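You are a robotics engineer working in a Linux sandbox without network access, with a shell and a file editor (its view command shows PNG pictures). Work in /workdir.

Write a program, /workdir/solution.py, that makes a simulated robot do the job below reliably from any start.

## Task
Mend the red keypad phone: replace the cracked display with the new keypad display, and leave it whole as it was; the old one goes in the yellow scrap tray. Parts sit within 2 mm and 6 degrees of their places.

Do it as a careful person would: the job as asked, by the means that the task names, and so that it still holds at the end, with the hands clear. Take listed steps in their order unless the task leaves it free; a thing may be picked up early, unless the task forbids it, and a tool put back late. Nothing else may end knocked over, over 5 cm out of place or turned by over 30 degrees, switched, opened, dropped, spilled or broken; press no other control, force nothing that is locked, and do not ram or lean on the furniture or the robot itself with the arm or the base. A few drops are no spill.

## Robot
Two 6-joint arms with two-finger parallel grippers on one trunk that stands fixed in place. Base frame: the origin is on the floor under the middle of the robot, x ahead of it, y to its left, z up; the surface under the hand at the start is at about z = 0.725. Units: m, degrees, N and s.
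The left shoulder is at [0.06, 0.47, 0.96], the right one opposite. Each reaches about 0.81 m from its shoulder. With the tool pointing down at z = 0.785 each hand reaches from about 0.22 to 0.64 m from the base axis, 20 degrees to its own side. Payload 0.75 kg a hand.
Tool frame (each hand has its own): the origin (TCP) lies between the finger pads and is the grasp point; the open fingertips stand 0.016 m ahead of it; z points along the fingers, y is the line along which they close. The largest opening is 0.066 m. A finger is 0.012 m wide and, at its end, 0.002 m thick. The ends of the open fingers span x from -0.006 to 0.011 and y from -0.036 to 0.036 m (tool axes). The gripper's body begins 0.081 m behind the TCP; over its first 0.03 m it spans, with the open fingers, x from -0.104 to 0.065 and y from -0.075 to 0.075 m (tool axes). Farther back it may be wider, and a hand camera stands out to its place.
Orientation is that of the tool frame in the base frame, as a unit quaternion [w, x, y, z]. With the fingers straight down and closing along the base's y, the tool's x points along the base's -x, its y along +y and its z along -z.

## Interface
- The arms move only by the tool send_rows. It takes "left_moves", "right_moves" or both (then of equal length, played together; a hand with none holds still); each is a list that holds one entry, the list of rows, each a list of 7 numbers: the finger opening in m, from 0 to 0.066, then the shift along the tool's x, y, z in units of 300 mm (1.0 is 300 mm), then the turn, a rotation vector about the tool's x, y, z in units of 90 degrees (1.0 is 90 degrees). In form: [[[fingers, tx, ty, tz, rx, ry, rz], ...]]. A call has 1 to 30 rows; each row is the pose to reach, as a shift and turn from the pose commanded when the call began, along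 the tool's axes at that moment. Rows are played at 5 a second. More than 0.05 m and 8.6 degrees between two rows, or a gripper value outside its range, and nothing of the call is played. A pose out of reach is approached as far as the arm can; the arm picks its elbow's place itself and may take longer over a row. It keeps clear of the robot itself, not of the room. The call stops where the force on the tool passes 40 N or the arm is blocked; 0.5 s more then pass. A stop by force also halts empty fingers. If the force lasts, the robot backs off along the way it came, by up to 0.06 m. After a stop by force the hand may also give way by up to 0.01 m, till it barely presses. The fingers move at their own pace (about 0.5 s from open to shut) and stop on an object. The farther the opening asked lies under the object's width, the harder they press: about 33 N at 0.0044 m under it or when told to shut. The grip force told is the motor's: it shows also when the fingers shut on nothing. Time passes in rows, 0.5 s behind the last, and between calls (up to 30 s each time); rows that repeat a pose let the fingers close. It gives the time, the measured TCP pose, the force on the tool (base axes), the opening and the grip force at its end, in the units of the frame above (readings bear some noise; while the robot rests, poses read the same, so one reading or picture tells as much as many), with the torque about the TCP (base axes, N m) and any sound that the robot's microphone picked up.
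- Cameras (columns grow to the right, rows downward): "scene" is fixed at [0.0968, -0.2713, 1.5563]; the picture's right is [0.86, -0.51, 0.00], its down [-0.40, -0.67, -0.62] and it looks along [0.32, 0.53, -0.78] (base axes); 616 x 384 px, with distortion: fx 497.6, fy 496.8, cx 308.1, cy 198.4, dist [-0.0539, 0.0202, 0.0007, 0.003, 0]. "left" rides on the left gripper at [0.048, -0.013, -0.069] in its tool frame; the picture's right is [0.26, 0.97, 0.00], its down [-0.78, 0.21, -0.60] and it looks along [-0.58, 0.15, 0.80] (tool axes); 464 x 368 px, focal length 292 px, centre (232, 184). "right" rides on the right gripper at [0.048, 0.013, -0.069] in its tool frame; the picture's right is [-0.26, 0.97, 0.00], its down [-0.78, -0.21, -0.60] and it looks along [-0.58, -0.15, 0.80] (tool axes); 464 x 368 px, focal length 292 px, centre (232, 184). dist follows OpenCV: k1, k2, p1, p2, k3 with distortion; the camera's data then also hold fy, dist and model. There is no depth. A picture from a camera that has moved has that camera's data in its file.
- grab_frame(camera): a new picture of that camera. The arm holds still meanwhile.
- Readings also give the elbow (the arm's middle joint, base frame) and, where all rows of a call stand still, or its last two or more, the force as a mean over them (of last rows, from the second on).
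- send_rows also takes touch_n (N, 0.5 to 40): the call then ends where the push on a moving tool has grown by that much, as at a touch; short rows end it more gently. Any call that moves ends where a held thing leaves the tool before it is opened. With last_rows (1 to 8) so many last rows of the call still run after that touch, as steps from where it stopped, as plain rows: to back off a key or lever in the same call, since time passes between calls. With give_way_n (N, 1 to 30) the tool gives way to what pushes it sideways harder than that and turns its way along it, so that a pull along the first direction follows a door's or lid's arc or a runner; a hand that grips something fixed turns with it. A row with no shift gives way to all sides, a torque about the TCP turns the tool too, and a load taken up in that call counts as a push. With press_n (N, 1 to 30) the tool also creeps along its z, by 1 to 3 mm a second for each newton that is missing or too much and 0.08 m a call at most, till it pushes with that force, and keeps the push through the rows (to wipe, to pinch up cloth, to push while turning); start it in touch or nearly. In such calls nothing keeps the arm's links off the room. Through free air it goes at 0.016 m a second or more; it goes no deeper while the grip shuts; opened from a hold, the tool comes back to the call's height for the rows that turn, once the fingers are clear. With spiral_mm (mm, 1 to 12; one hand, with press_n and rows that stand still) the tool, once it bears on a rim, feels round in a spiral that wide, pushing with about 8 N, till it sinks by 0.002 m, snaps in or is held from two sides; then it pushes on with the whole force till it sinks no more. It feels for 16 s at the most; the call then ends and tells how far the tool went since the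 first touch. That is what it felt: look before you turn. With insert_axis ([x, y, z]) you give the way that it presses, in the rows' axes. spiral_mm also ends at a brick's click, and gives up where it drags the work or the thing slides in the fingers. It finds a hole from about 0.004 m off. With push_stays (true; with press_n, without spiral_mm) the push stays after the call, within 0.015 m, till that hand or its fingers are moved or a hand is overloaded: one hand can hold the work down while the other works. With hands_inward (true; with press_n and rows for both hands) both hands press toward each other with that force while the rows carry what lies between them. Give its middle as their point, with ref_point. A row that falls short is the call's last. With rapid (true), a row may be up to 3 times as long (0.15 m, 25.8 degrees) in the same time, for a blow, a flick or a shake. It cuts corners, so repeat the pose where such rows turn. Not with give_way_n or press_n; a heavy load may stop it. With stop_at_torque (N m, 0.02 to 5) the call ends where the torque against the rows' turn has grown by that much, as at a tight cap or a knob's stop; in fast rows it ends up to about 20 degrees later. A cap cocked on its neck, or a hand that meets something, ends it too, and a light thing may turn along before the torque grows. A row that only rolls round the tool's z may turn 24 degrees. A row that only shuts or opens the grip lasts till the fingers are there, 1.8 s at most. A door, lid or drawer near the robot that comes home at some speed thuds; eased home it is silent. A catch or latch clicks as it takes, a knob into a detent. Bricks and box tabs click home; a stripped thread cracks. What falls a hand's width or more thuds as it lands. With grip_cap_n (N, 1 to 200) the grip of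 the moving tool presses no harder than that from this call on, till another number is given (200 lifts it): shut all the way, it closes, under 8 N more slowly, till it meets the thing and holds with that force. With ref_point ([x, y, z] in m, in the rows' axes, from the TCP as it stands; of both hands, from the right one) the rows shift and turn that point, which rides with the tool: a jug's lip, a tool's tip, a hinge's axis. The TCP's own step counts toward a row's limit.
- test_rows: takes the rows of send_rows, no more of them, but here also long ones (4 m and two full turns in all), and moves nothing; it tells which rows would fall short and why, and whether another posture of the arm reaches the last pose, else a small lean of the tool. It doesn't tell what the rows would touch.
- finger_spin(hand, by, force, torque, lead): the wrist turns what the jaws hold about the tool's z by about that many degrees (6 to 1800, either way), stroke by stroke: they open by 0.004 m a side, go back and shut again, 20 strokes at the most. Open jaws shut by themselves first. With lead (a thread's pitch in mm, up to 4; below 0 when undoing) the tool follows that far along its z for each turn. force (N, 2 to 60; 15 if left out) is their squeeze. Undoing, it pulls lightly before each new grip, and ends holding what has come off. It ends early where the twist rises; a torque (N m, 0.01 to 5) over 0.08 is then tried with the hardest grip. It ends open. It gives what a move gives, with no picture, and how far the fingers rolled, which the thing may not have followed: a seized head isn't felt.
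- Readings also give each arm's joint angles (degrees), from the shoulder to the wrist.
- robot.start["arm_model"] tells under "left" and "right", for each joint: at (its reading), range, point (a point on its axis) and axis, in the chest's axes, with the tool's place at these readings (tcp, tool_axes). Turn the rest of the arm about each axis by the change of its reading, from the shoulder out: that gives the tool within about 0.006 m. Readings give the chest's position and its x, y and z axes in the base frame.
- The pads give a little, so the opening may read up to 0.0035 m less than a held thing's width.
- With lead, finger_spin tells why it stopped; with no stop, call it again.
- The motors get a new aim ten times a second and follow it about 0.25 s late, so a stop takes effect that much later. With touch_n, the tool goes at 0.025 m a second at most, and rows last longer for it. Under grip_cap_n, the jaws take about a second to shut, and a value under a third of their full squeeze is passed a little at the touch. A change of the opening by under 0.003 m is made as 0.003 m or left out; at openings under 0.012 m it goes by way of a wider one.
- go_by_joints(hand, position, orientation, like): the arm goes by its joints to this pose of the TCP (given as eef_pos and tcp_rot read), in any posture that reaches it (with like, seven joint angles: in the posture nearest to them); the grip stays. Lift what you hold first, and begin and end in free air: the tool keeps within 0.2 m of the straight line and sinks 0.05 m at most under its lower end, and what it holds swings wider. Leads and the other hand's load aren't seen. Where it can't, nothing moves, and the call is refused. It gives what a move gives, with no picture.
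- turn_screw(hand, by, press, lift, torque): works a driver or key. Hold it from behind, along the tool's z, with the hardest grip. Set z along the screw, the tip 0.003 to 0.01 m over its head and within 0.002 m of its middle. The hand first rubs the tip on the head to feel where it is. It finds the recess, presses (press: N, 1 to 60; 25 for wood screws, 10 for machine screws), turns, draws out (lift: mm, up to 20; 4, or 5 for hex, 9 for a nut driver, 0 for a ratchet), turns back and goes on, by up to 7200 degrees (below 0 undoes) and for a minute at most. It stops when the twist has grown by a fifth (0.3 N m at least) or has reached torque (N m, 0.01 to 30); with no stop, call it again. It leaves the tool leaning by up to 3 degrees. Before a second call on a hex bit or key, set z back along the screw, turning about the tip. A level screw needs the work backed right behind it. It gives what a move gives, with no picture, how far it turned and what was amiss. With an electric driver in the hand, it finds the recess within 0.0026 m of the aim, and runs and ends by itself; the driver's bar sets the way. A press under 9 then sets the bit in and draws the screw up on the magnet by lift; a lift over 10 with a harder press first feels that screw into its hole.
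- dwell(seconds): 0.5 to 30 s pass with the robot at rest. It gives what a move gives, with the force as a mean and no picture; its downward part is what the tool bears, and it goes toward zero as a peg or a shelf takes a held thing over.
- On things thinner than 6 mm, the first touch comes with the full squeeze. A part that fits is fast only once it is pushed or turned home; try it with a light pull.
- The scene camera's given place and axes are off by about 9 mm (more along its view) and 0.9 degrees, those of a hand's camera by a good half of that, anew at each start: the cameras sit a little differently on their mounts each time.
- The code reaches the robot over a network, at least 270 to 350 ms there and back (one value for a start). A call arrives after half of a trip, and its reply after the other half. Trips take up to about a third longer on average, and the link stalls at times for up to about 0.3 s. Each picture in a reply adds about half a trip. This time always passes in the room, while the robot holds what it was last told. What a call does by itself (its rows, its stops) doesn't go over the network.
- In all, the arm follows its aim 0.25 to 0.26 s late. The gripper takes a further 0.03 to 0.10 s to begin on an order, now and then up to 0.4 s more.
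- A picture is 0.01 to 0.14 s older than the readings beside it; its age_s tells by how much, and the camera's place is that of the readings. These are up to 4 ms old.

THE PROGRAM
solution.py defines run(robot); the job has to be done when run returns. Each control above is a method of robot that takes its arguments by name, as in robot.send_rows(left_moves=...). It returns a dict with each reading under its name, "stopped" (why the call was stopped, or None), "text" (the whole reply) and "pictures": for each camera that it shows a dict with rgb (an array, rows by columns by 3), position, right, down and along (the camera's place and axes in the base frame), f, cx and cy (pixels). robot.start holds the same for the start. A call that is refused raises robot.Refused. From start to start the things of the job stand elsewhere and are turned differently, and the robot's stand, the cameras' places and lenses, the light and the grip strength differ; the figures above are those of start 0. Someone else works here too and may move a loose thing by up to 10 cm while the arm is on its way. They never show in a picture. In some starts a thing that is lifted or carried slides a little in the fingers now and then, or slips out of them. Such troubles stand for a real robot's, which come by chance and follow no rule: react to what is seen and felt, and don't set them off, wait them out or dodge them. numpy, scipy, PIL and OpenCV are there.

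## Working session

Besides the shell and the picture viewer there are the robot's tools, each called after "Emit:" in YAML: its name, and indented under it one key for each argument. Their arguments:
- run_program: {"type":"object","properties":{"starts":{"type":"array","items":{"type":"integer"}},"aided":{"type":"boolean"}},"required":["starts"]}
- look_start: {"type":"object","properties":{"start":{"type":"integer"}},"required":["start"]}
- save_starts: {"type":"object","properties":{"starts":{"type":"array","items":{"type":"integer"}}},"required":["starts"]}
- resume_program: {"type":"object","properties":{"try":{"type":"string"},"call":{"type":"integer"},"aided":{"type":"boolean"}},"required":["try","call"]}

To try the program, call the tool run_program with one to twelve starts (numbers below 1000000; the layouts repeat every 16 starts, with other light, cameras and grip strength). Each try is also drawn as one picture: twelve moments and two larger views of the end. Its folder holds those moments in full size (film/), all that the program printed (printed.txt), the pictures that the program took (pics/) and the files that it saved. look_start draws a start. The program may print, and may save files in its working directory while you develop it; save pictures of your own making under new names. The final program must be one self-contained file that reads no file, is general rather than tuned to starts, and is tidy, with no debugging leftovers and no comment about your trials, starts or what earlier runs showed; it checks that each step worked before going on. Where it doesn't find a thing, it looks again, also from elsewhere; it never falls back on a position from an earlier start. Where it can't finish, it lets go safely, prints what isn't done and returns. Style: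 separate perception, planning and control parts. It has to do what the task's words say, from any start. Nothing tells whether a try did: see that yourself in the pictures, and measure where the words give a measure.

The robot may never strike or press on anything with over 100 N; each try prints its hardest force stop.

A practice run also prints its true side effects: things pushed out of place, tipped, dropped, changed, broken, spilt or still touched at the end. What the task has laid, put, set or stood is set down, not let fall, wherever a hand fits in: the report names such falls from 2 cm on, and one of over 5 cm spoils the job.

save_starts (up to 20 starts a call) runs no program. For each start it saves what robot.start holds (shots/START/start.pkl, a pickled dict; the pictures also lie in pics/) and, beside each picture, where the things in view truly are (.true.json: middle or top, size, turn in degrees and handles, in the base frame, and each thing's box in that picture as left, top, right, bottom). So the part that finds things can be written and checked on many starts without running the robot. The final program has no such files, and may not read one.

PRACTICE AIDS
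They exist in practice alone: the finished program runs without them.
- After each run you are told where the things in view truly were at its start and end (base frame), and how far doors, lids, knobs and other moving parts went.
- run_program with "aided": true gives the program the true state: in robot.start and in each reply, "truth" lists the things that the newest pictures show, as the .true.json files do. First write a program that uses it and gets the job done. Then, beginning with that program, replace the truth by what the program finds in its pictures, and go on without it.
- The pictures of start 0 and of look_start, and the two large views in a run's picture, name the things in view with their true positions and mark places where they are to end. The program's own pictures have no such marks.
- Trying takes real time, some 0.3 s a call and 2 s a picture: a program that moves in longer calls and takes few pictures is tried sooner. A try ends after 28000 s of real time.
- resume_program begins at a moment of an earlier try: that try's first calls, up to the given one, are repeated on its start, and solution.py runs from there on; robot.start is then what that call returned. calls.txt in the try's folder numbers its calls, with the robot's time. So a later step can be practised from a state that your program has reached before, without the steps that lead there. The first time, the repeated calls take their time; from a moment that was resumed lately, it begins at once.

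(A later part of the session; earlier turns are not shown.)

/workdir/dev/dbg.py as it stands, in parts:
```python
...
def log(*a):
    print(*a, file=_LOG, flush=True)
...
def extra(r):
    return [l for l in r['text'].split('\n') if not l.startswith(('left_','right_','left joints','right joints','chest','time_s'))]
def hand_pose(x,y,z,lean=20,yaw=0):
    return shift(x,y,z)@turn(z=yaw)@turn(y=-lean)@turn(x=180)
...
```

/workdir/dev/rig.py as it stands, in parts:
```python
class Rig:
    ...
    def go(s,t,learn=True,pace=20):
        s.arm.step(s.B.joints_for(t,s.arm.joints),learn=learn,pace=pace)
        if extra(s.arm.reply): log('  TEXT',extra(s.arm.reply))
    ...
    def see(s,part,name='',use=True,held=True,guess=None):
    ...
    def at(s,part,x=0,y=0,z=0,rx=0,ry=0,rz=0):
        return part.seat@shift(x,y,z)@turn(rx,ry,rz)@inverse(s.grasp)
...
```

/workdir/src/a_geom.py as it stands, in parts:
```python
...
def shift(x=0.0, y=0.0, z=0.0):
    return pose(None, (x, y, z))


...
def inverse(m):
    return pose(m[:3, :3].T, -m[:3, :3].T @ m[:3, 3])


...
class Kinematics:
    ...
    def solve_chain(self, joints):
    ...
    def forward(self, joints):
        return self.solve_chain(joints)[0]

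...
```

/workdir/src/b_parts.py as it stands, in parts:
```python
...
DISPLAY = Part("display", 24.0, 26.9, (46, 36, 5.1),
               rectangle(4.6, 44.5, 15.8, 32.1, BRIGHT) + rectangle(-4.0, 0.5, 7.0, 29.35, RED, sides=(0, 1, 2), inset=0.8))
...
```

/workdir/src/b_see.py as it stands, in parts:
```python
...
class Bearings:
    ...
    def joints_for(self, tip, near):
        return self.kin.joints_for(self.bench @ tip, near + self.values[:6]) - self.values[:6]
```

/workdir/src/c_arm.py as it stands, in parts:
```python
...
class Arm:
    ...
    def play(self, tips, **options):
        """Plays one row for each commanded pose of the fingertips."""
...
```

```bash
cd /workdir && cat src/b_parts.py src/c_arm.py dev/rig.py dev/dbg.py dev/build.sh
```

```text
GREEN = np.array([-0.5, 1.0, -0.5])


def rectangle(x0, x1, half_width, z, tint, y=0.0, sides=(0, 1, 2, 3), inset=1.5):
    """Edges of a level rectangle; its sides are numbered left, near, right, far."""
    points, normals = rounded_rectangle(x0, x1, half_width, inset, 1.2)
    side = np.round(np.arctan2(normals[:, 1], normals[:, 0]) / (np.pi / 2) - 1) % 4
    return contour((points + (0, y), normals), z, tint).where(np.isin(side, sides))


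def block(x0, x1, half_width, z0, z1):
    return np.array([(x, y, z) for x in (x0, x1) for y in (-half_width, half_width) for z in (z0, z1)], float)


class Part:
    """A part of the phone. Its frame lies under its middle; `edges` are given as it sits in the phone."""

    def __init__(self, name, middle, bottom, size, edges):
        self.name, self.size = name, np.array(size, float)
        self.seat = shift(middle, 0.0, bottom)
        self.marks = edges.moved(inverse(self.seat))
        self.corners = block(-size[0] / 2, size[0] / 2, size[1] / 2, 0.0, size[2])

    def edges(self, eye):
        return self.marks


DISPLAY = Part("display", 24.0, 26.9, (46, 36, 5.1),
               rectangle(4.6, 44.5, 15.8, 32.1, BRIGHT) + rectangle(-4.0, 0.5, 7.0, 29.35, RED, sides=(0, 1, 2), inset=0.8))
BEZEL = Part("bezel", 24.0, 29.0, (51.6, 41.6, 3.65),
             rectangle(-1.75, 49.8, 20.8, 32.65, NOT_GREEN) + rectangle(4.0, 45.0, 16.0, 32.65, -NOT_GREEN))
KEYS = Part("keypad and key board", -29.5, 26.9, (43, 38, 9.1),
            rectangle(-19.75, -9.14, 5.05, 36.0, RED, -10.7) + rectangle(-19.75, -9.14, 5.05, 36.0, GREEN, 10.7)
            + rectangle(-46.3, -22.0, 15.7, 36.2, BRIGHT, sides=(0, 1, 2)))
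COVER = Part("cover", 0.0, 27.0, (111.8, 48, 8.2),
             contour(rounded_rectangle(-55.8, 55.8, 23.9, 7.2), 35.2, RED)
             + rectangle(3.7, 45.1, 16.4, 35.2, -RED, inset=2.0) + rectangle(-47.3, -7.6, 16.9, 35.2, -RED, inset=2.0))
ON_VICE = np.vstack([block(-56, 56, 24, 20, 35), block(-70, 70, 16, 12, 26)])


# ---------------------------------------------------------------- control

class Arm:
    """Moves one arm in the frame of its own readings, making up for the friction of its joints.

    A joint follows its command only once that is a certain way (the slack) off a middle
    value (the sag); both are learnt from the readings as the arm moves.
    """

    def __init__(self, robot, hand):
        self.robot, self.hand = robot, hand
        self.kin = Kinematics(robot.start, hand)
        self.slack = np.array([0.38, 0.65, 0.5, 0.15, 0.15, 0.35])
        self.sag = np.zeros(6)
        self.grip = 66.0
        self.take_reading(robot.start)
        self.command = self.tip.copy()

    def take_reading(self, reply):
        self.reply = reply
        w, x, y, z = reply[self.hand + "_tcp_rot"]
        tool = pose(Rotation.from_quat([x, y, z, w]).as_matrix(), np.array(reply[self.hand + "_eef_pos"]) * 1000)
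        self.tip = tool @ TIP
        told = np.array(reply[self.hand + "_joint angles"])[self.kin.moving]
        self.joints = self.kin.joints_for(self.tip, told)
        self.opening = reply[self.hand + "_opening"] * 1000
        self.force = np.array(reply[self.hand + "_ft_force"])

    def play(self, tips, **options):
        """Plays one row for each commanded pose of the fingertips."""
        back = TIP @ inverse(self.command)
        rows = []
        for tip in tips:
            six = to_six(back @ tip @ inverse(TIP))
            rows.append([self.grip / 1000, *(six[:3] / 300).tolist(), *(six[3:] / 90).tolist()])
        self.take_reading(self.robot.send_rows(**{self.hand + "_moves": [rows]}, **options))
        self.command = tips[-1]
        return self.reply

    def jump(self, tip, like=None):
        """Goes through free air by the joints; the commanded pose is known exactly afterwards."""
        tool = tip @ inverse(TIP)
        x, y, z, w = Rotation.from_matrix(tool[:3, :3]).as_quat().tolist()
        options = {}
        if like is not None:
            options["like"] = np.insert(like, 2, 0.0).tolist()
        self.take_reading(self.robot.go_by_joints(
            hand=self.hand, position=(tool[:3, 3] / 1000).tolist(), orientation=[w, x, y, z], **options))
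        self.command = tip

    def step(self, goal, pace=20.0, learn=True):
        """One call toward the joint angles `goal`, ending with every joint in the middle of its slack."""
        before = self.joints
        move = goal - before
        sense = np.sign(move) * (np.abs(move) > 0.03)
        start, end = self.kin.forward(before), self.kin.forward(goal)
        way = to_six(inverse(start) @ end)
        count = int(np.clip(np.ceil(max(np.linalg.norm(way[:3]) / pace, np.linalg.norm(way[3:]) / 5)), 1, 26))
        tips, last = [], before
        for k in range(1, count + 1):
            joints = self.kin.joints_for(start @ to_pose(way * k / count), last)
            if count > 1:
                sense = np.clip((joints - last) / 0.05, -1, 1)
            tips.append(self.kin.forward(joints - self.sag + sense * self.slack))
            last = joints
        self.play(tips + tips[-1:] + [self.kin.forward(goal - self.sag)])
        if learn:
            self.learn(goal, before, sense)

    def learn(self, goal, before, sense):
        miss = np.clip(self.joints - goal, -0.6, 0.6) * (np.abs(sense) > 0.99)
        self.sag += 0.45 * miss
        self.slack = np.clip(self.slack - 0.2 * miss * sense, 0.05, 1.3)

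class Rig:
    def __init__(s, robot, hand, load=None):
        s.robot=robot; s.hand=hand; s.n=0
        if load:
            s.__dict__.update(thaw(load,robot)); return
        s.arm=A=Arm(robot,hand)
        s.mount=inverse(camera_pose(robot.start['pictures'][hand]))@A.tip
        c=np.array(truth(robot.start,'phone vice')['centre'])*1000
        s.B=Bearings(A.kin,shift(c[0],c[1],729))
    def save(s,name):
        freeze(s.__dict__,name+'.state'); log('SAVED',name,'at t',s.arm.reply['time_s'])
    def begin(s,lean=20):
        A=s.arm; sg=1 if s.hand=='left' else -1
        t=s.B.bench@hand_pose(0,0,150,lean)
        A.jump(t,A.kin.joints_for(t,np.array([45,20,80,-20*sg,50,-130.*sg])) if s.hand=='left' else None)
        s.go(hand_pose(10,0,110,lean))
        v=s.snap('cal'); m=find_mount(v,s.mount,A.opening); log('mount',to_six(inverse(s.mount)@m.pose),m.share,m.spread); s.mount=m.pose
        v.hide_fingers(s.mount,A.opening)
        g,sc=v.scan(vice_edges,s.mount@inverse(s.tip()),(35,35,0),2.5,4.)
        m=v.fit(vice_edges,g,(20,20,20,5,5,5),(20,12,8,5,3,3)); log('first',sc,m.share,m.seen)
        s.B.add(A.joints,inverse(m.pose)@s.mount)
    def tip(s): return s.B.tip(s.arm.joints)
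    def snap(s,name):
        r=s.robot.grab_frame(camera=s.hand); s.n+=1; s.truth=r.get('truth',[])
        s.pic=r['pictures'][s.hand]; s.name=f'v{s.n:03d}_{name}'
        pickle.dump(dict(pictures={s.hand:s.pic},truth=s.truth,mount=s.mount,opening=s.arm.opening,tip=s.tip(),joints=s.arm.joints),open(s.name+'.pkl','wb'))
        return View(s.pic)
    def look(s,name='',use=True):
        v=s.snap(name); v.hide_fingers(s.mount,s.arm.opening); pred=s.tip()
        m=v.fit(vice_edges,s.mount@inverse(pred),(5,5,5,2,2,2),(10,6,3,3)); t=inverse(m.pose)@s.mount
        log(s.name,'tip',t[:3,3],'rot',to_six(t@turn(x=180))[3:],'dpred',t[:3,3]-pred[:3,3],'share %.2f'%m.share,m.seen)
        if use and m.seen>60 and m.share>.6: s.B.add(s.arm.joints,t)
        d=pickle.load(open(s.name+'.pkl','rb')); d['tip']=t if m.seen>60 and m.share>.6 else pred; pickle.dump(d,open(s.name+'.pkl','wb'))
        return v
    def go(s,t,learn=True,pace=20):
        s.arm.step(s.B.joints_for(t,s.arm.joints),learn=learn,pace=pace)
        if extra(s.arm.reply): log('  TEXT',extra(s.arm.reply))
    def fine(s,t,tol=0.5,n=12):
        A=s.arm
        for i in range(n):
            now=s.tip(); e=t[:3,3]-now[:3,3]; a=np.degrees(vector_of(t[:3,:3]@now[:3,:3].T))
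            if np.abs(e).max()<tol and np.abs(a).max()<1: break
            if np.abs(a).max()>=1 or np.abs(e).max()>4: s.go(t)
            else:
                J=A.kin.solve_chain(A.joints+s.B.values[:6])[1]
                A.step(A.joints+np.r_[np.linalg.solve(J[:3,:3],s.B.bench[:3,:3]@e*.8),0,0,0])
        log('fine',i,t[:3,3]-s.tip()[:3,3])
    def grip(s,g,rows=3,**kw):
        A=s.arm; A.grip=g; A.play([A.command]*rows,**kw); log('grip',g,'op',A.opening,A.reply[s.hand+'_grip_force'],'F',A.force,s.tip()[:3,3],extra(A.reply))
    def things(s):
        for t in s.truth:
            if any(k in t['name'] for k in ('display','keypad','cover','sheet','dome','key')): log('   ',t['name'],t['centre'],t['size'],t['yaw'],t['tilt'],t['foot_top_z'])
    def tr(s,*names):
        c=np.array([370,170,729.])
        for t in s.truth:
            if any(k in t['name'] for k in names): log('   ',t['name'],np.array(t['centre'])*1000-c,np.array(t['size'])*1000,t['yaw'],t['tilt'],np.array(t['foot_top_z'])*1000-729)
    def take(s,x,z,w,names,cap=15,lean=20,y=0,use=True):
        A=s.arm; A.grip=w+8; H=lambda z:hand_pose(x,y,z,lean); s.lean=lean
        s.go(H(z+20)); s.look(use=use); s.fine(H(z+8),1); s.look(use=use)
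        s.fine(H(z)); s.look('pre',use=False); s.save('pre_'+names[0].replace(' ',''))
        s.grip(0,grip_cap_n=cap); s.look('gripped',use=False); s.tr(*names)
        for dz in (2,5,10,25):
            s.go(H(z+dz),learn=False); log('F',A.force,A.opening,s.tip()[:3,3]); s.snap('lift%d'%dz); s.tr(*names)
    def park(s,x,y,z,w,names):
        A=s.arm; H=lambda z:hand_pose(x,y,z,s.lean)
        s.go(H(60)); s.fine(H(z+6),1); s.snap('over'); s.tr(*names)
        for dz in (2,-1,-3):
            s.go(H(z+dz),learn=False); log('F',A.force,A.opening,s.tip()[:3,3])
        s.grip(w+10); s.go(H(25),learn=False); s.snap('parked'); s.tr(*names)
        A.grip=66; s.go(H(60)); s.snap('parked')
    def views(R,tag):
        R.go(hand_pose(0,0,60)); R.look(tag)
        for p in [(-25,0,45,10),(25,0,45),(10,0,55,35),(0,0,50,0),(-25,0,45,0,60),(-25,0,42,-15,90),(20,0,42,-15,90),(20,0,45,0,60),(0,0,60)]:
            R.go(hand_pose(*p)); R.look(tag,use=False)
    def see(s,part,name='',use=True,held=True,guess=None):
        v=s.snap(name); v.hide_fingers(s.mount,s.arm.opening); pred=s.tip()
        g=s.mount@s.grasp if held else s.mount@inverse(pred)@(part.seat if guess is None else guess)
        p=v.fit(part.edges,g,(2,2,2,3,3,2),(8,5,3,3)); f1=v.last
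        hid=v.shadow_of(apply(p.pose,part.corners))|v.shadow_of(apply(s.mount@inverse(pred),ON_VICE))
        m=v.fit(vice_edges,s.mount@inverse(pred),(2,2,2,.5,.5,.5),(6,4,3,3),hidden=hid); t=inverse(m.pose)@s.mount
        cv2.imwrite(s.name+'.jpg',overlay(v,[f1,v.last]))
        if use and m.seen>40 and m.share>.6: s.B.add(s.arm.joints,t)
        if held: s.grasp=inverse(s.mount)@p.pose
        s.off=to_six(inverse(part.seat)@inverse(m.pose)@p.pose)
        log(s.name,'off',s.off,'grasp',to_six(inverse(s.grasp)@turn(x=180)) if held else '','dpred',t[:3,3]-pred[:3,3],'%.2f %d / %.2f %d'%(m.share,m.seen,p.share,p.seen),'F',s.arm.force)
        return s.off
    def at(s,part,x=0,y=0,z=0,rx=0,ry=0,rz=0):
        return part.seat@shift(x,y,z)@turn(rx,ry,rz)@inverse(s.grasp)
    def approach(s,t,n=4,tol=.3,back=10):
        """repeated descents onto t, each with all joints loaded"""
        A=s.arm; goal=s.B.joints_for(t,A.joints); up=s.B.joints_for(shift(z=back)@t,goal)-goal
        sense=-np.sign(up); away=-sense*np.maximum(np.abs(up),1.2)
        cmd=goal-A.sag+sense*A.slack
        for i in range(n):
            A.jump(A.kin.forward(cmd+away-2*sense*A.slack),goal); A.jump(A.kin.forward(cmd),goal)
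            now=s.tip(); e=t[:3,3]-now[:3,3]; a=np.degrees(vector_of(t[:3,:3]@now[:3,:3].T))
            log('   approach',e,a)
            if np.abs(e[:2]).max()<tol and abs(e[2])<2*tol and np.abs(a).max()<.5: break
            cmd=cmd+(1 if i==0 else .6)*(goal-A.joints)

import pickle, time, os
np.set_printoptions(precision=2, suppress=True, linewidth=170)
_LOG = open('log.txt','a')
def log(*a):
    print(*a, file=_LOG, flush=True)
def truth(r, name):
    for t in r.get('truth',[]):
        if t['name']==name: return t
def extra(r):
    return [l for l in r['text'].split('\n') if not l.startswith(('left_','right_','left joints','right joints','chest','time_s'))]
def hand_pose(x,y,z,lean=20,yaw=0):
    return shift(x,y,z)@turn(z=yaw)@turn(y=-lean)@turn(x=180)
def overlay(view, fits=None, s=2):
    im=cv2.resize(view.rgb[:,:,::-1],None,fx=s,fy=s,interpolation=cv2.INTER_CUBIC)
    for edges,m,seen,found,miss in fits or [view.last]:
        for p,a,b,c in zip(view.project(apply(m,edges.points)),seen,found,miss):
            col=(255,0,0) if not a else (0,0,255) if not b else (0,255,255) if abs(c)>.9 else (255,0,255)
            cv2.circle(im,tuple(np.round((p*s+(s-1)/2)*8).astype(int).tolist()),8,col,-1,shift=3)
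    return im
import io, types
class _P(pickle.Pickler):
    def persistent_id(s,o):
        if type(o).__name__=='Robot': return 'ROBOT'
        if isinstance(o,(type,types.FunctionType)) and globals().get(o.__name__) is o and o.__module__ not in ('builtins',) and not o.__module__.startswith(('numpy','scipy')): return 'G:'+o.__name__
def freeze(o,path):
    with open(path,'wb') as f: _P(f).dump(o)
def thaw(path,robot=None):
    class U(pickle.Unpickler):
        def persistent_load(s,i): return robot if i=='ROBOT' else globals()[i[2:]]
    return U(open(path,'rb')).load()
#!/bin/sh
cd /workdir; cat src/a_geom.py src/b_see.py src/b_parts.py src/c_arm.py dev/dbg.py dev/rig.py $1 > solution.py
```

```bash
cd /workdir && ls runs/017_start3 runs/022_start3 | head -120; cat dev/e19.py dev/e18.py dev/off.py dev/plot.py dev/mont.py; tail -30 runs/022_start3/log.txt
```

```text
runs/017_start3:
calls.txt
empty.state
film
film.png
log.txt
newover.state
pics
pre_cracked.state
pre_newkeypad.state
printed.txt
solution.py
v201_.pkl
v202_.pkl
v203_pre.pkl
v204_gripped.pkl
v205_lift2.pkl
v206_lift5.pkl
v207_lift10.pkl
v208_lift25.pkl
v209_tray.pkl
v210_over.pkl
v211_parked.pkl
v212_parked.pkl
v213_empty.pkl
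v214_empty.pkl
v215_empty.pkl
v216_empty.pkl
v217_empty.pkl
v218_empty.pkl
v219_empty.pkl
v220_empty.pkl
v221_empty.pkl
v222_empty.pkl
v223_new.pkl
v224_new.pkl
v225_new.pkl
v226_new.pkl
v227_.pkl
v228_.pkl
v229_pre.pkl
v230_gripped.pkl
v231_lift2.pkl
v232_lift5.pkl
v233_lift10.pkl
v234_lift25.pkl
v235_newover.pkl

runs/022_start3:
calls.txt
film
film.png
log.txt
out.pkl
pics
printed.txt
solution.py
v001_cal.pkl
v002_.pkl
def run(robot):
    R=Rig(robot,'left'); R.begin(); A=R.arm; A.grip=0
    R.go(hand_pose(0,0,70,12)); R.look()
    R.go(hand_pose(0,140,60,12)); R.go(hand_pose(0,140,10,12)); R.go(hand_pose(0,140,3,12))
    base=A.command; out=[]
    def go(d):
        A.play([shift(*d)@base]*3); c=A.kin.joints_for(A.command,A.joints)
        out.append((c,A.joints.copy(),A.force,np.array(A.reply['left_moment']),A.tip.copy(),A.sag.copy()))
        log(d,'tip',A.tip[:3,3]-base[:3,3],'c-q',c+A.sag-A.joints,'F',A.force,A.reply['left_moment'])
    for z in (0,-3,-6,-8,-10,-12,-15,-18): go((0,0,z))
    for d in ((4,0),(8,0),(12,0),(4,0),(-4,0),(-8,0),(-12,0),(0,0),(0,4),(0,8),(0,12),(0,4),(0,-4),(0,-8),(0,-12),(0,0)): go((*d,-18))
    for z in (-15,-12,-9,-6,-3,0,3,6,9): go((0,0,z))
    pickle.dump(out,open('out.pkl','wb')); log(A.sag,A.slack)
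def run(robot):
    R=Rig(robot,'left',load='/workdir/runs/017_start3/newover.state'); A=R.arm; R.n=300; P=DISPLAY
    R.grasp=inverse(hand_pose(0,-95,10.3,12))@shift(0,-95,7)
    R.see(P); R.go(R.at(P,z=8)); R.see(P)
    for (x,y) in ((0,0),(0,1.),(1.,0),(-1,-1),(1.5,-.7)):
        R.approach(R.at(P,x,y,3)); R.see(P,'hover')
        t0=A.reply['time_s']; down=inverse(R.tip())[:3,:3]@(0,0,-1.)
        A.play([A.command]*2,press_n=8,spiral_mm=3,insert_axis=down.tolist()); log(A.reply['time_s']-t0,extra(A.reply))
        R.see(P,'spiral',use=False)
        A.play([shift(z=12)@A.command,shift(z=24)@A.command])
import os,sys,glob
os.chdir('/workdir/tmp')
for f in ('../src/a_geom.py','../src/b_see.py','../src/b_parts.py','../dev/dbg.py'): exec(open(f).read())
os.chdir('/workdir')
def getv(f):
    d=pickle.load(open(glob.glob(f)[0],'rb')); v=View(list(d['pictures'].values())[0]); v.d=d
    v.M=d['mount']@inverse(d['tip']); v.name=os.path.basename(glob.glob(f)[0]); return v
def rect(v,z,x0,x1,y0,y1,s=8,M=None,d=10,gain=1):
    M=v.M if M is None else M
    xs=np.arange(x1,x0,-1/s); ys=np.arange(y1,y0,-1/s)
    X,Y=np.meshgrid(xs,ys,indexing='ij'); uv=v.project(apply(M,np.stack([X,Y,X*0+z],-1)))
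    im=cv2.remap(v.rgb[:,:,::-1],uv[...,0].astype(np.float32),uv[...,1].astype(np.float32),cv2.INTER_CUBIC)
    im=np.clip(im*float(gain),0,255).astype(np.uint8)
    for x in range(int(np.ceil(x0/d))*d,int(x1)+1,d):
        r=int(round((x1-x)*s)); cv2.line(im,(0,r),(10,r),(255,255,0),1); cv2.putText(im,str(x),(12,r+4),0,0.4,(255,255,0),1)
        for y in range(int(np.ceil(y0/d))*d,int(y1)+1,d): cv2.circle(im,(int(round((y1-y)*s)),r),1,(255,0,255),-1)
    for y in range(int(np.ceil(y0/d))*d,int(y1)+1,d):
        u=int(round((y1-y)*s)); cv2.line(im,(u,0),(u,10),(255,255,0),1); cv2.putText(im,str(y),(u-10,22),0,0.4,(255,255,0),1)
    return im
def tile(ims,cols,out='tmp/m.png'):
    H=max(i.shape[0] for i in ims); W=max(i.shape[1] for i in ims)
    ims=[cv2.copyMakeBorder(i,0,H-i.shape[0],0,W-i.shape[1],cv2.BORDER_CONSTANT) for i in ims]
    while len(ims)%cols: ims.append(ims[0]*0)
    cv2.imwrite(out,np.vstack([np.hstack(ims[i:i+cols]) for i in range(0,len(ims),cols)]))
import cv2,numpy as np
COL=[(0,0,0),(0,0,255),(0,160,0),(255,0,0),(0,160,220),(200,0,200),(160,160,0),(120,120,120)]
def plot(series,lo=None,hi=None,title='',W=560,H=380,scatter=False,step=None):
    ss=[(np.arange(len(s)),np.array(s)) if not isinstance(s,tuple) else (np.array(s[0]),np.array(s[1])) for s in series]
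    X=np.concatenate([s[0] for s in ss]); Y=np.concatenate([s[1] for s in ss])
    lo=Y.min() if lo is None else lo; hi=Y.max() if hi is None else hi
    im=np.full((H,W,3),255,np.uint8); f=lambda x,y:(int(40+(x-X.min())/(np.ptp(X)+1e-9)*(W-50)),int(H-20-(y-lo)/(hi-lo+1e-9)*(H-35)))
    def ticks(a,b):
        st=10**np.floor(np.log10((b-a)/2.5)); st*=2 if (b-a)/st>12 else 1; return np.arange(np.ceil(a/st)*st,b+1e-9,st)
    for y in ticks(lo,hi): cv2.line(im,f(X.min(),y),f(X.max(),y),(225,225,225)); cv2.putText(im,'%.3g'%round(y,6),(2,f(0,y)[1]+4),0,.35,(0,0,0))
    for x in ticks(X.min(),X.max()): cv2.line(im,f(x,lo),f(x,hi),(225,225,225)); cv2.putText(im,'%.3g'%round(x,6),(f(x,0)[0]-8,H-5),0,.35,(0,0,0))
    for (x,y),c in zip(ss,COL):
        p=np.array([f(a,b) for a,b in zip(x,y)])
        if not scatter: cv2.polylines(im,[p],False,c,1,cv2.LINE_AA)
        for a in p: cv2.circle(im,tuple(a.tolist()),2,c,-1)
    cv2.putText(im,title,(45,12),0,.45,(0,0,0)); return im
def show(ims,cols,out='tmp/m.png'):
    while len(ims)%cols: ims.append(ims[0]*0+255)
    cv2.imwrite(out,np.vstack([np.hstack(ims[i:i+cols]) for i in range(0,len(ims),cols)]))
import sys,cv2,numpy as np,pickle,os
def load(f):
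    if f.endswith('.pkl'):
        r=pickle.load(open(f,'rb')); p=r['pictures'] if 'pictures' in r else {'x':r}
        return list(p.values())[0]['rgb'][:,:,::-1].copy()
    return cv2.imread(f)
def mont(files,out,cols=2,s=2,crop=None):
    ims=[]
    for f in files:
        im=load(f) if isinstance(f,str) else f
        if crop: im=im[crop[1]:crop[3],crop[0]:crop[2]]
        im=cv2.resize(im,None,fx=s,fy=s,interpolation=cv2.INTER_CUBIC)
        if isinstance(f,str): cv2.putText(im,os.path.basename(f)[:-4],(5,im.shape[0]-8),0,0.6,(0,255,255),2)
        ims.append(im)
    H=max(i.shape[0] for i in ims); W=max(i.shape[1] for i in ims)
    ims=[cv2.copyMakeBorder(i,0,H-i.shape[0],0,W-i.shape[1],cv2.BORDER_CONSTANT) for i in ims]
    while len(ims)%cols: ims.append(ims[0]*0)
    cv2.imwrite(out,np.vstack([np.hstack(ims[i:i+cols]) for i in range(0,len(ims),cols)]))
if __name__=='__main__':
    mont(sys.argv[4:],sys.argv[1],int(sys.argv[2]),float(sys.argv[3]))
(0, 0, -10) tip [-3.63  0.33 -7.99] c-q [-0.24  1.27 -0.05 -0.64 -0.47  0.7 ] F [-8.   2.5 19.9] [0.17, 0.22, 0.01]
(0, 0, -12) tip [-3.4   0.26 -8.08] c-q [-0.34  1.62 -0.06 -0.66 -0.84  0.67] F [-11.5   4.5  27.8] [0.22, 0.29, 0.04]
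(0, 0, -15) tip [-3.24  0.15 -8.25] c-q [-0.42  2.18 -0.23 -0.66 -1.07  0.75] F [-15.1   4.9  35.9] [0.22, 0.33, 0.11]
(0, 0, -18) tip [-3.44  0.48 -7.75] c-q [-0.46  2.89 -0.32 -2.   -1.7   2.11] F [-2.5  1.9  6. ] [0.01, -0.01, -0.05]
(4, 0, -18) tip [-3.08  0.2  -7.57] c-q [-0.88  3.15 -0.83 -1.2  -1.73  1.01] F [-4.3  1.9  3.5] [-0.01, 0.01, 0.0]
(8, 0, -18) tip [-2.16  0.04 -7.31] c-q [-1.19  3.35 -1.08 -1.51 -2.09  1.26] F [-7.8  2.2  7.5] [-0.02, 0.06, 0.01]
(12, 0, -18) tip [ 5.36 -0.24 -6.65] c-q [-0.81  3.28 -0.91 -0.81 -1.53  0.45] F [-2.3  0.2  1.2] [0.02, 0.06, 0.05]
(4, 0, -18) tip [ 5.05  0.2  -7.3 ] c-q [ 0.03  2.68  0.15 -1.98 -1.39  2.43] F [ 1.6 -1.5  3.7] [0.07, 0.04, 0.03]
(-4, 0, -18) tip [ 0.54  0.71 -7.06] c-q [ 0.36  2.56  0.47 -1.74 -1.27  2.09] F [ 5.6 -0.5  1. ] [0.04, -0.05, 0.02]
(-8, 0, -18) tip [-3.16  1.01 -7.36] c-q [ 0.44  2.51  0.49 -1.98 -1.22  2.41] F [ 4.5 -0.9  1.1] [0.0, -0.01, -0.02]
(-12, 0, -18) tip [-6.86  1.01 -7.36] c-q [ 0.48  2.52  0.54 -2.41 -1.25  2.88] F [ 5.4 -1.6  1.5] [0.03, -0.02, 0.03]
(0, 0, -18) tip [-5.64 -0.51 -7.05] c-q [-0.65  3.2  -0.77 -2.27 -1.32  2.14] F [-3.4  0.8  2.5] [-0.06, -0.05, 0.02]
(0, 4, -18) tip [-4.34  1.51 -7.05] c-q [-0.89  3.01 -0.26 -2.7  -1.73  2.48] F [-0.2  0.3  0.9] [0.07, 0.09, 0.02]
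(0, 8, -18) tip [-2.08  3.99 -7.02] c-q [-0.93  2.81  0.12 -2.46 -1.71  2.1 ] F [ 0.7 -1.9  0.6] [0.01, 0.04, 0.04]
(0, 12, -18) tip [-2.46  4.69 -7.5 ] c-q [-1.39  2.66  0.24 -2.24 -1.47  1.75] F [ 0.4 -3.2  3.4] [0.02, 0.02, 0.09]
(0, 4, -18) tip [-2.71  4.73 -7.23] c-q [-0.26  3.01 -0.4  -2.28 -1.45  2.44] F [-0.1  0.2  1.7] [-0.03, -0.02, -0.01]
(0, -4, -18) tip [-2.54  4.03 -7.75] c-q [ 0.62  3.13 -0.91 -1.14 -1.49  1.4 ] F [-1.9  5.1  5.6] [0.02, 0.0, -0.03]
(0, -8, -18) tip [-2.38  4.02 -7.97] c-q [ 1.11  3.2  -1.12 -0.94 -1.63  1.71] F [-4.9  7.8  9.9] [0.03, 0.0, -0.04]
(0, -12, -18) tip [-1.78  0.5  -7.57] c-q [ 1.07  3.2  -0.98 -0.68 -1.99  1.23] F [-2.7  6.7  7.7] [0.14, 0.02, -0.06]
(0, 0, -18) tip [-1.53 -3.53 -7.49] c-q [-0.82  2.69  0.01 -1.07 -1.31  0.71] F [ 0.3 -1.8  5.1] [0.03, 0.06, 0.09]
(0, 0, -15) tip [-1.98 -3.45 -7.12] c-q [-0.74  2.2   0.11 -1.05 -1.03  0.94] F [ 2.9 -2.4 -0.6] [-0.06, -0.05, -0.01]
(0, 0, -12) tip [-4.3  -1.26 -6.38] c-q [-0.65  1.95 -0.07 -1.17 -1.16  1.13] F [ 0.7 -0.8 -2.8] [-0.04, -0.03, 0.01]
(0, 0, -9) tip [-4.31 -0.74 -3.38] c-q [-0.63  1.96 -0.08 -0.84 -1.25  0.95] F [ 1.2 -2.2 -2.6] [-0.04, -0.03, 0.0]
(0, 0, -6) tip [-4.5  -0.72 -0.28] c-q [-0.67  1.99 -0.09 -0.62 -1.29  0.48] F [ 2.  -1.6 -3.9] [-0.01, -0.04, 0.01]
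(0, 0, -3) tip [-4.53 -0.2   1.8 ] c-q [-0.6   1.81 -0.02 -0.55 -1.33  0.59] F [ 1.1 -0.9 -2.9] [-0.03, 0.0, -0.03]
(0, 0, 0) tip [-4.2  -0.51  5.92] c-q [-0.61  2.01 -0.03 -0.5  -1.37  0.31] F [ 1.1 -1.  -3.7] [0.0, -0.02, 0.0]
(0, 0, 3) tip [-4.3  -0.22  8.62] c-q [-0.57  1.97 -0.08 -0.35 -1.28  0.31] F [ 1.5 -1.4 -2.5] [0.0, -0.02, -0.02]
(0, 0, 6) tip [-4.96  0.24 10.99] c-q [-0.61  1.86  0.01 -0.42 -1.58  0.36] F [ 0.8 -0.3 -3. ] [-0.06, -0.07, -0.01]
(0, 0, 9) tip [-5.09  0.55 14.17] c-q [-0.54  1.91  0.04 -0.74 -1.72  0.63] F [ 0.1 -0.8 -3.1] [-0.02, -0.02, 0.0]
[ 0.18  0.65  0.37 -0.17  0.2   0.33] [0.38 0.6  0.49 0.29 0.24 0.49]
```

View /workdir/start0/pics/000_scene.png

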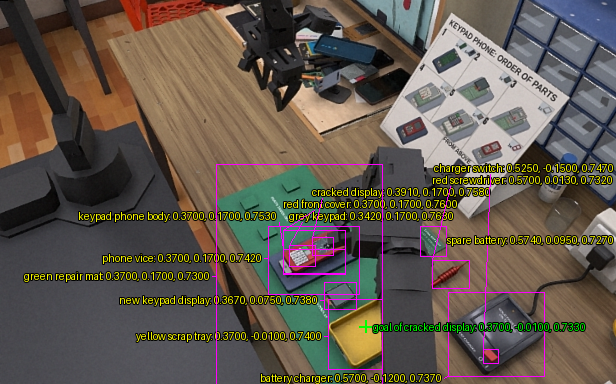

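```bash
cd /workdir && python3 dev/mont.py tmp/m.png 2 1.5 runs/017_start3/v235_newover.pkl runs/017_start3/v213_empty.pkl runs/017_start3/v203_pre.pkl runs/017_start3/v229_pre.pkl; ls runs/016_start3/*.pkl runs/012_start3/*.pkl runs/010_start3/*.pkl | xargs -n1 basename | tr '\n' ' '
```

```text
v001_cal.pkl v002_.pkl v003_.pkl v004_pre.pkl v005_gripped.pkl v006_lift31.pkl v007_lift33.pkl v008_lift36.pkl v009_lift40.pkl v010_lift50.pkl v011_lift70.pkl v021_up.pkl v022_down14.pkl v023_down11.pkl v024_down9.pkl v025_down7.pkl v026_down5.pkl v027_down3.pkl v028_down1.pkl v029_parked.pkl v030_.pkl v031_.pkl v032_.pkl v033_.pkl v034_.pkl v035_.pkl v036_.pkl v037_.pkl v101_.pkl v102_.pkl v103_pre.pkl v104_gripped.pkl v105_lift2.pkl v106_lift5.pkl v107_lift10.pkl v108_lift25.pkl v109_over.pkl v110_parked.pkl v111_parked.pkl v112_nokeys.pkl v113_nokeys.pkl v114_nokeys.pkl v115_nokeys.pkl v116_nokeys.pkl v117_nokeys.pkl v118_nokeys.pkl v119_nokeys.pkl v120_nokeys.pkl v121_nokeys.pkl v122_.pkl v123_.pkl v124_pre.pkl v125_gripped.pkl v126_lift2.pkl v127_lift5.pkl v128_lift10.pkl v129_lift25.pkl v130_over.pkl v131_parked.pkl v132_parked.pkl v133_nobezel.pkl v134_nobezel.pkl v135_nobezel.pkl v136_nobezel.pkl v137_nobezel.pkl v138_nobezel.pkl v139_nobezel.pkl v140_nobezel.pkl v141_nobezel.pkl v142_nobezel.pkl 
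```

View /workdir/tmp/m.png

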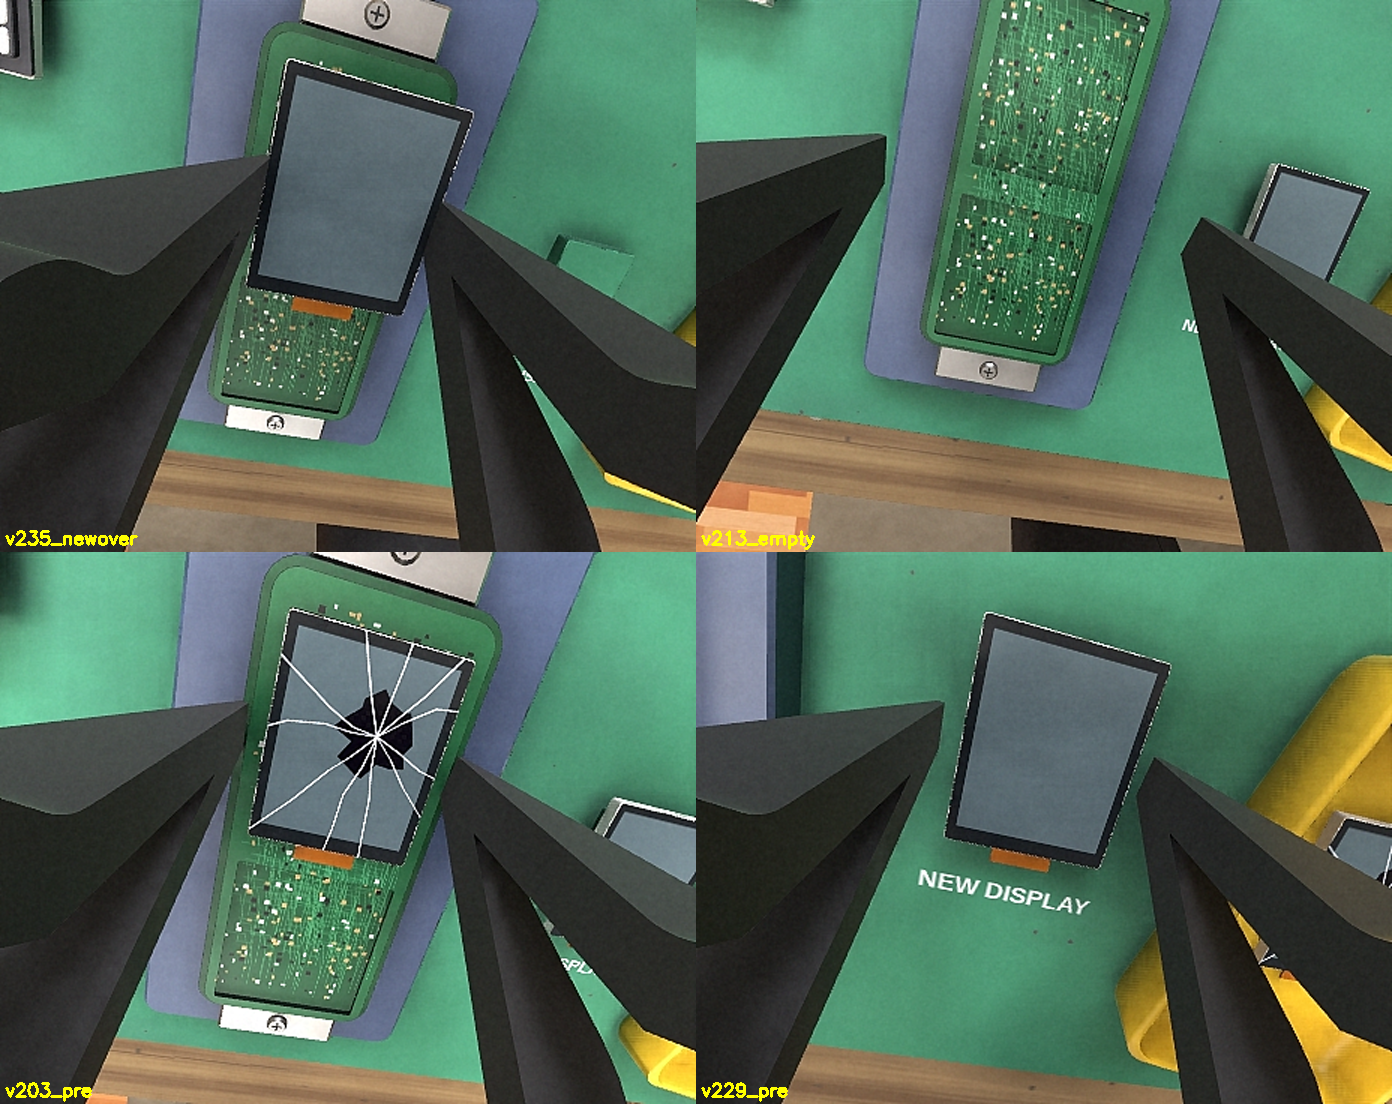

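```bash
cd /workdir && cat >> dev/rig.py <<'EOF'
    def trace(s,poses,forces=None,**kw):
        """deadband-compensated rows through true poses, with force feedforward (bench axes, N)"""
        A=s.arm; last=A.joints; tips=[]; sense=getattr(s,'sense',np.zeros(6)); K=np.array([1.0,4.1,3.0,.6,1.6,.5])
        prev=getattr(s,'prev',None)
        last=A.joints if prev is None else prev
        for i,t in enumerate(poses):
            q=s.B.joints_for(t,last); d=q-last
            sense=np.clip(sense+d/0.04,-1,1); last=q
            c=q-A.sag+sense*A.slack
            if forces is not None:
                J=A.kin.solve_chain(q)[1]; c=c+J[:3].T@(s.B.bench[:3,:3]@np.array(forces[i],float))*(57.3/1000)/K
            tips.append(A.kin.forward(c))
        s.sense=sense; s.prev=last
        A.play(tips,**kw)
        if extra(A.reply): log('  TEXT',extra(A.reply))
EOF
cat > dev/e20.py <<'EOF'
def run(robot):
    R=Rig(robot,'left',load='/workdir/runs/017_start3/newover.state'); A=R.arm; R.n=300; P=DISPLAY
    R.grasp=inverse(hand_pose(0,-95,10.3,12))@shift(0,-95,7)
    A.play([A.command]*4,grip_cap_n=30)
    R.see(P); R.go(R.at(P,z=8)); R.see(P)
    def ends(): log('      far/near z',R.off[2]-23*np.radians(R.off[4]),R.off[2]+23*np.radians(R.off[4]))
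    for (x,y) in ((0,0),(0,1.),(0,-1.)):
        log('TRIAL',x,y)
        R.go(R.at(P,-1.2,y,12,ry=3)); R.go(R.at(P,-1.2,y,6,ry=3)); R.see(P,'hover'); R.prev=None; R.sense=np.zeros(6)
        R.trace([R.at(P,-1.2,y,z,ry=3) for z in (5,4,3,2,1.2,1.2,1.2)]); R.see(P,'down',use=False); ends()
        ys=[0,.6,1.2,1.8,1.2,.6,0,-.6,-1.2,-1.8,-1.2,-.6,0,0]
        R.trace([R.at(P,-1.2,v,1.2,ry=3) for v in ys],[(0,0,-1)]*len(ys)); R.see(P,'swept',use=False); ends()
        xs=[-.6,0,.6,1.2,1.2]
        R.trace([R.at(P,v,0,1.2,ry=3) for v in xs],[(0,0,-1)]*len(xs)); R.see(P,'pushed',use=False); ends()
        ps=[2.5,2,1.5,1,.5,0,0,0]
        R.trace([R.at(P,1.2,0,v*.4,ry=v) for v in ps],[(0,0,-1)]*len(ps)); R.see(P,'flat',use=False); ends()
        R.go(R.at(P,0,0,10),learn=False); R.see(P,'up')
EOF
dev/build.sh dev/e20.py
```

```text
(no output)
```

Emit:
resume_program:
  try: "017_start3"
  call: 239
  aided: true

```text
start 3: the program ran to its end; ended at 366 s after 43 calls; force stops 0; side effects: kp display is still touched; picture: runs/023_start3/film.png
truly, at the start (base frame, m): new keypad display middle [0.367, 0.075, 0.738], turned -90.0 degrees; grey keypad middle [0.342, 0.17, 0.763], turned -90.0 degrees; keypad phone body middle [0.37, 0.17, 0.753], turned -90.0 degrees; steel display bezel middle [0.391, 0.17, 0.76], turned -90.0 degrees; red front cover middle [0.37, 0.17, 0.76], turned -90.0 degrees; cracked display middle [0.391, 0.17, 0.758], turned -90.0 degrees; scrap top [0.345, -0.014, 0.733], turned -102.0 degrees; yellow scrap tray middle [0.345, -0.014, 0.74], turned -102.0 degrees; phone vice middle [0.37, 0.17, 0.742], turned -90.0 degrees; green repair mat middle [0.37, 0.17, 0.73], turned -90.0 degrees; spare battery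 middle [0.55, 0.265, 0.727], turned -84.0 degrees; charger switch middle [0.525, -0.15, 0.747], turned to -12.0 degrees (shut -12.0, open 12.0); red screwdriver middle [0.57, 0.013, 0.732], turned -86.0 degrees; stand rest middle [0.653, 0.592, 0.764], turned to 0.0 degrees (shut -15.0, open 30.0); battery charger middle [0.57, -0.12, 0.737], turned -90.0 degrees; spare battery middle [0.562, 0.18, 0.727], turned -93.0 degrees
truly, at the end (base frame, m): new keypad display middle [0.391, 0.171, 0.768], turned -90.0 degrees; white key board middle [0.421, 0.27, 0.739], turned -90.0 degrees; grey keypad middle [0.42, 0.27, 0.743], turned -89.0 degrees; keypad phone body middle [0.37, 0.17, 0.753], turned -90.0 degrees; steel display bezel middle [0.315, 0.269, 0.731], turned -90.0 degrees; red front cover middle [0.416, 0.356, 0.733], turned -90.0 degrees; cracked display middle [0.347, -0.015, 0.735], turned -90.0 degrees; phone vice middle [0.37, 0.17, 0.742], turned -90.0 degrees; green repair mat middle [0.37, 0.17, 0.73], turned -90.0 degrees; spare battery middle [0.562, 0.18, 0.727], turned -93.0 degrees; yellow scrap tray middle [0.345, -0.014, 0.74], turned -102.0 degrees; spare battery middle [0.55, 0.265, 0.727], turned -84.0 degrees; spare battery middle [0.574, 0.095, 0.727], turned -88.0 degrees; red screwdriver middle [0.57, 0.013, 0.732], turned -86.0 degrees; yellow cleaning sponge middle [0.665, 0.215, 0.733]; battery charger middle [0.57, -0.12, 0.737], turned -90.0 degrees
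truly, parts that move: charger switch turns from -12 (shut) to 12 (open) degrees: -12 at the start, -12 to -12 on the way, -12 at the end; stand rest turns from -15 (shut) to 30 (open) degrees: 0 at the start, 0 to 0 on the way, 0 at the end
```

```bash
cd /workdir && d=$(ls -d runs/* | tail -1); echo $d; cat $d/log.txt
```

```text
runs/023_start3
v301_ off [ 0.71 -0.56 21.88  1.29  0.48 -0.03] grasp [ -0.04   0.04   2.09  -1.12 -12.28  -0.04] dpred [-0.02 -0.11 -0.13] 1.00 77 / 1.00 102 F [-0.5  0.8 -1.4]
v302_ off [-0.33  0.06  9.85  0.21  0.16  0.  ] grasp [ -0.05   0.03   2.03  -1.41 -12.2    0.02] dpred [ 0.01 -0.16  0.24] 1.00 71 / 1.00 102 F [-1.1 -0.2  0. ]
TRIAL 0 0
v303_hover off [-0.77  0.38  6.74  0.26  3.01  0.14] grasp [ -0.05   0.02   2.01  -1.5  -12.16   0.04] dpred [ 1.18 -0.95  0.21] 1.00 70 / 1.00 102 F [-1.   1.4 -1.2]
v304_down off [-1.41  0.02  0.87 -0.24  2.39 -0.07] grasp [ -0.06   0.02   1.97  -1.5  -11.67   0.02] dpred [-1.04  1.28 -0.26] 1.00 68 / 1.00 101 F [-0.7 -0.8  6.3]
      far/near z -0.08639408670797566 1.8322680439279746
v305_swept off [-1.71  0.21  1.26 -0.19  2.96 -0.03] grasp [ -0.06   0.03   1.98  -1.48 -11.65   0.03] dpred [-1.14  1.04 -0.16] 1.00 68 / 1.00 101 F [ 2.9 -2.9 -1.2]
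      far/near z 0.07408574639904297 2.452071349478678
v306_pushed off [-0.68 -0.35  1.29  0.05  3.41 -0.23] grasp [ -0.06   0.02   1.96  -1.5  -11.53   0.02] dpred [-0.91  0.84 -0.06] 1.00 67 / 1.00 101 F [-4.7  3.9  5.7]
      far/near z -0.07647242005768051 2.6619889775429297
v307_flat off [ 1.23 -0.44  1.26 -0.35 -0.1  -0.25] grasp [ -0.06   0.02   1.95  -1.55 -11.52   0.04] dpred [-0.97  1.17 -0.48] 1.00 69 / 1.00 101 F [ 1.5 -1.6  0.8]
      far/near z 1.2978501774014477 1.2161650789210467
v308_up off [-1.79  2.03  9.45 -0.31  0.05  0.46] grasp [ -0.06   0.02   1.95  -1.57 -11.51   0.04] dpred [-1.39  1.07 -0.27] 1.00 71 / 1.00 101 F [-0.9  0.9  0. ]
TRIAL 0 1.0
v309_hover off [-1.61  0.16  4.88 -0.01  2.9  -0.16] grasp [ -0.06   0.02   1.97  -1.53 -11.54   0.03] dpred [0.19 0.03 0.02] 1.00 69 / 1.00 101 F [-0.2 -1.4 -0.2]
v310_down off [ 0.41  0.18  1.51 -0.45  2.62  0.17] grasp [ -0.06   0.03   1.96  -1.55 -11.51   0.03] dpred [ 0.06 -0.04 -0.12] 1.00 69 / 1.00 101 F [ 0.3 -0.6  1.6]
      far/near z 0.4602292354964952 2.5645022529495414
v311_swept off [-0.56  0.21  1.36 -0.13  3.19 -0.15] grasp [ -0.06   0.02   1.96  -1.54 -11.5    0.04] dpred [0.24 0.07 0.1 ] 1.00 67 / 1.00 101 F [ 1.4 -2.8 -2.4]
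      far/near z 0.08362616862994865 2.6445407226074584
v312_pushed off [ 0.59 -0.39  1.36 -0.18  3.17  0.13] grasp [ -0.06   0.02   1.96  -1.52 -11.48   0.04] dpred [ 0.11 -0.24  0.2 ] 1.00 69 / 1.00 101 F [-3.9  2.4  3.2]
      far/near z 0.08593937058152523 2.627054943190603
v313_flat off [ 1.2  -0.41  1.13 -0.2  -0.11  0.17] grasp [ -0.06   0.02   1.95  -1.53 -11.47   0.04] dpred [-0.1   0.18  0.12] 1.00 69 / 1.00 101 F [ 1.8 -1.3  0.5]
      far/near z 1.1762128897190078 1.087801885924367
v314_up off [ 0.27 -0.    9.78 -0.17 -0.19 -0.19] grasp [ -0.06   0.02   1.96  -1.55 -11.5    0.04] dpred [-0.33 -0.23  0.09] 1.00 71 / 1.00 101 F [ 0.7  0.2 -0.3]
TRIAL 0 -1.0
v315_hover off [-2.51  1.01  5.12  0.08  3.17  0.02] grasp [ -0.06   0.02   1.96  -1.53 -11.46   0.04] dpred [0.09 0.08 0.04] 1.00 67 / 1.00 101 F [-1.2  0.6 -0.6]
v316_down off [ 1.19 -2.06  2.46 -0.35  2.55  0.02] grasp [ -0.06   0.02   1.96  -1.52 -11.46   0.05] dpred [0.27 0.24 0.09] 1.00 71 / 1.00 101 F [-1.4  2.6  2.1]
      far/near z 1.4401102204448464 3.4854024481180845
v317_swept off [ 0.75 -0.19  1.25  0.14  2.58 -0.42] grasp [ -0.07   0.02   1.95  -1.53 -11.41   0.03] dpred [0.14 0.18 0.11] 1.00 68 / 1.00 101 F [ 1.5 -3.  -2.9]
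      far/near z 0.2169206837641473 2.2919104129994814
v318_pushed off [ 0.82 -0.35  1.19 -0.04  3.1  -0.18] grasp [ -0.06   0.02   1.95  -1.53 -11.38   0.04] dpred [-0.02  0.15  0.28] 1.00 69 / 1.00 101 F [-4.9  4.   4.8]
      far/near z -0.05053630663602382 2.438149300278871
v319_flat off [ 1.12 -0.52  1.14 -0.12 -0.13 -0.22] grasp [ -0.06   0.02   1.95  -1.55 -11.38   0.04] dpred [ 0.02  0.39 -0.19] 1.00 68 / 1.00 101 F [ 0.7 -2.9 -1.6]
      far/near z 1.188704315444307 1.0854642083847117
v320_up off [ 0.14  0.49 10.23  0.16  0.18 -0.32] grasp [ -0.06   0.02   1.95  -1.53 -11.4    0.04] dpred [0.19 0.18 0.  ] 1.00 71 / 1.00 101 F [-0.5  1.9 -1.7]
```

```bash
cd /workdir && cat > dev/e21.py <<'EOF'
def run(robot):
    R=Rig(robot,'left',load='/workdir/runs/017_start3/newover.state'); A=R.arm; R.n=300; P=DISPLAY
    R.grasp=inverse(hand_pose(0,-95,10.3,12))@shift(0,-95,7)
    A.play([A.command]*4,grip_cap_n=30)
    R.see(P); R.go(R.at(P,z=8)); R.see(P)
    def ends(): log('      far/near z %.2f %.2f'%(R.off[2]-23*np.radians(R.off[4]),R.off[2]+23*np.radians(R.off[4])))
    for (x,y,rz) in ((0,0,0),(0,1.,0),(0,-1.,0),(0,0,.8),(0,.5,-.8)):
        log('TRIAL',x,y,rz)
        R.go(R.at(P,-1.5,y,12,ry=3,rz=rz)); R.go(R.at(P,-1.5,y,6,ry=3,rz=rz)); R.see(P,'hover'); R.prev=None; R.sense=np.zeros(6)
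        ps=[R.at(P,-1.5,y,z,ry=3,rz=rz) for z in (5,4,3,2,1.2,1.2)]; fs=[(0,0,0)]*4+[(0,0,-1),(0,0,-2)]
        ys=[.6,1.2,1.8,1.2,.6,0,-.6,-1.2,-1.8,-1.2,-.6,0]
        ps+=[R.at(P,-1.5,v,1.2,ry=3,rz=rz) for v in ys]; fs+=[(0,0,-2.5)]*len(ys)
        xs=[-.8,0,.5,.5]
        ps+=[R.at(P,v,0,1.2,ry=3,rz=rz) for v in xs]; fs+=[(1,0,-2.5)]*len(xs)
        R.trace(ps,fs); R.see(P,'pushed',use=False); ends()
        pp=np.r_[np.linspace(2.75,0,12),0,0,0,0]
        R.trace([R.at(P,.5,.5*np.sin(i*np.pi/2),v*.4,ry=v,rz=rz+.3*np.sin(i*np.pi/3)) for i,v in enumerate(pp)],[(1,0,-4)]*len(pp)); R.see(P,'flat',use=False); ends()
        R.go(R.at(P,0,0,10),learn=False)
EOF
dev/build.sh dev/e21.py
```

```text
(no output)
```

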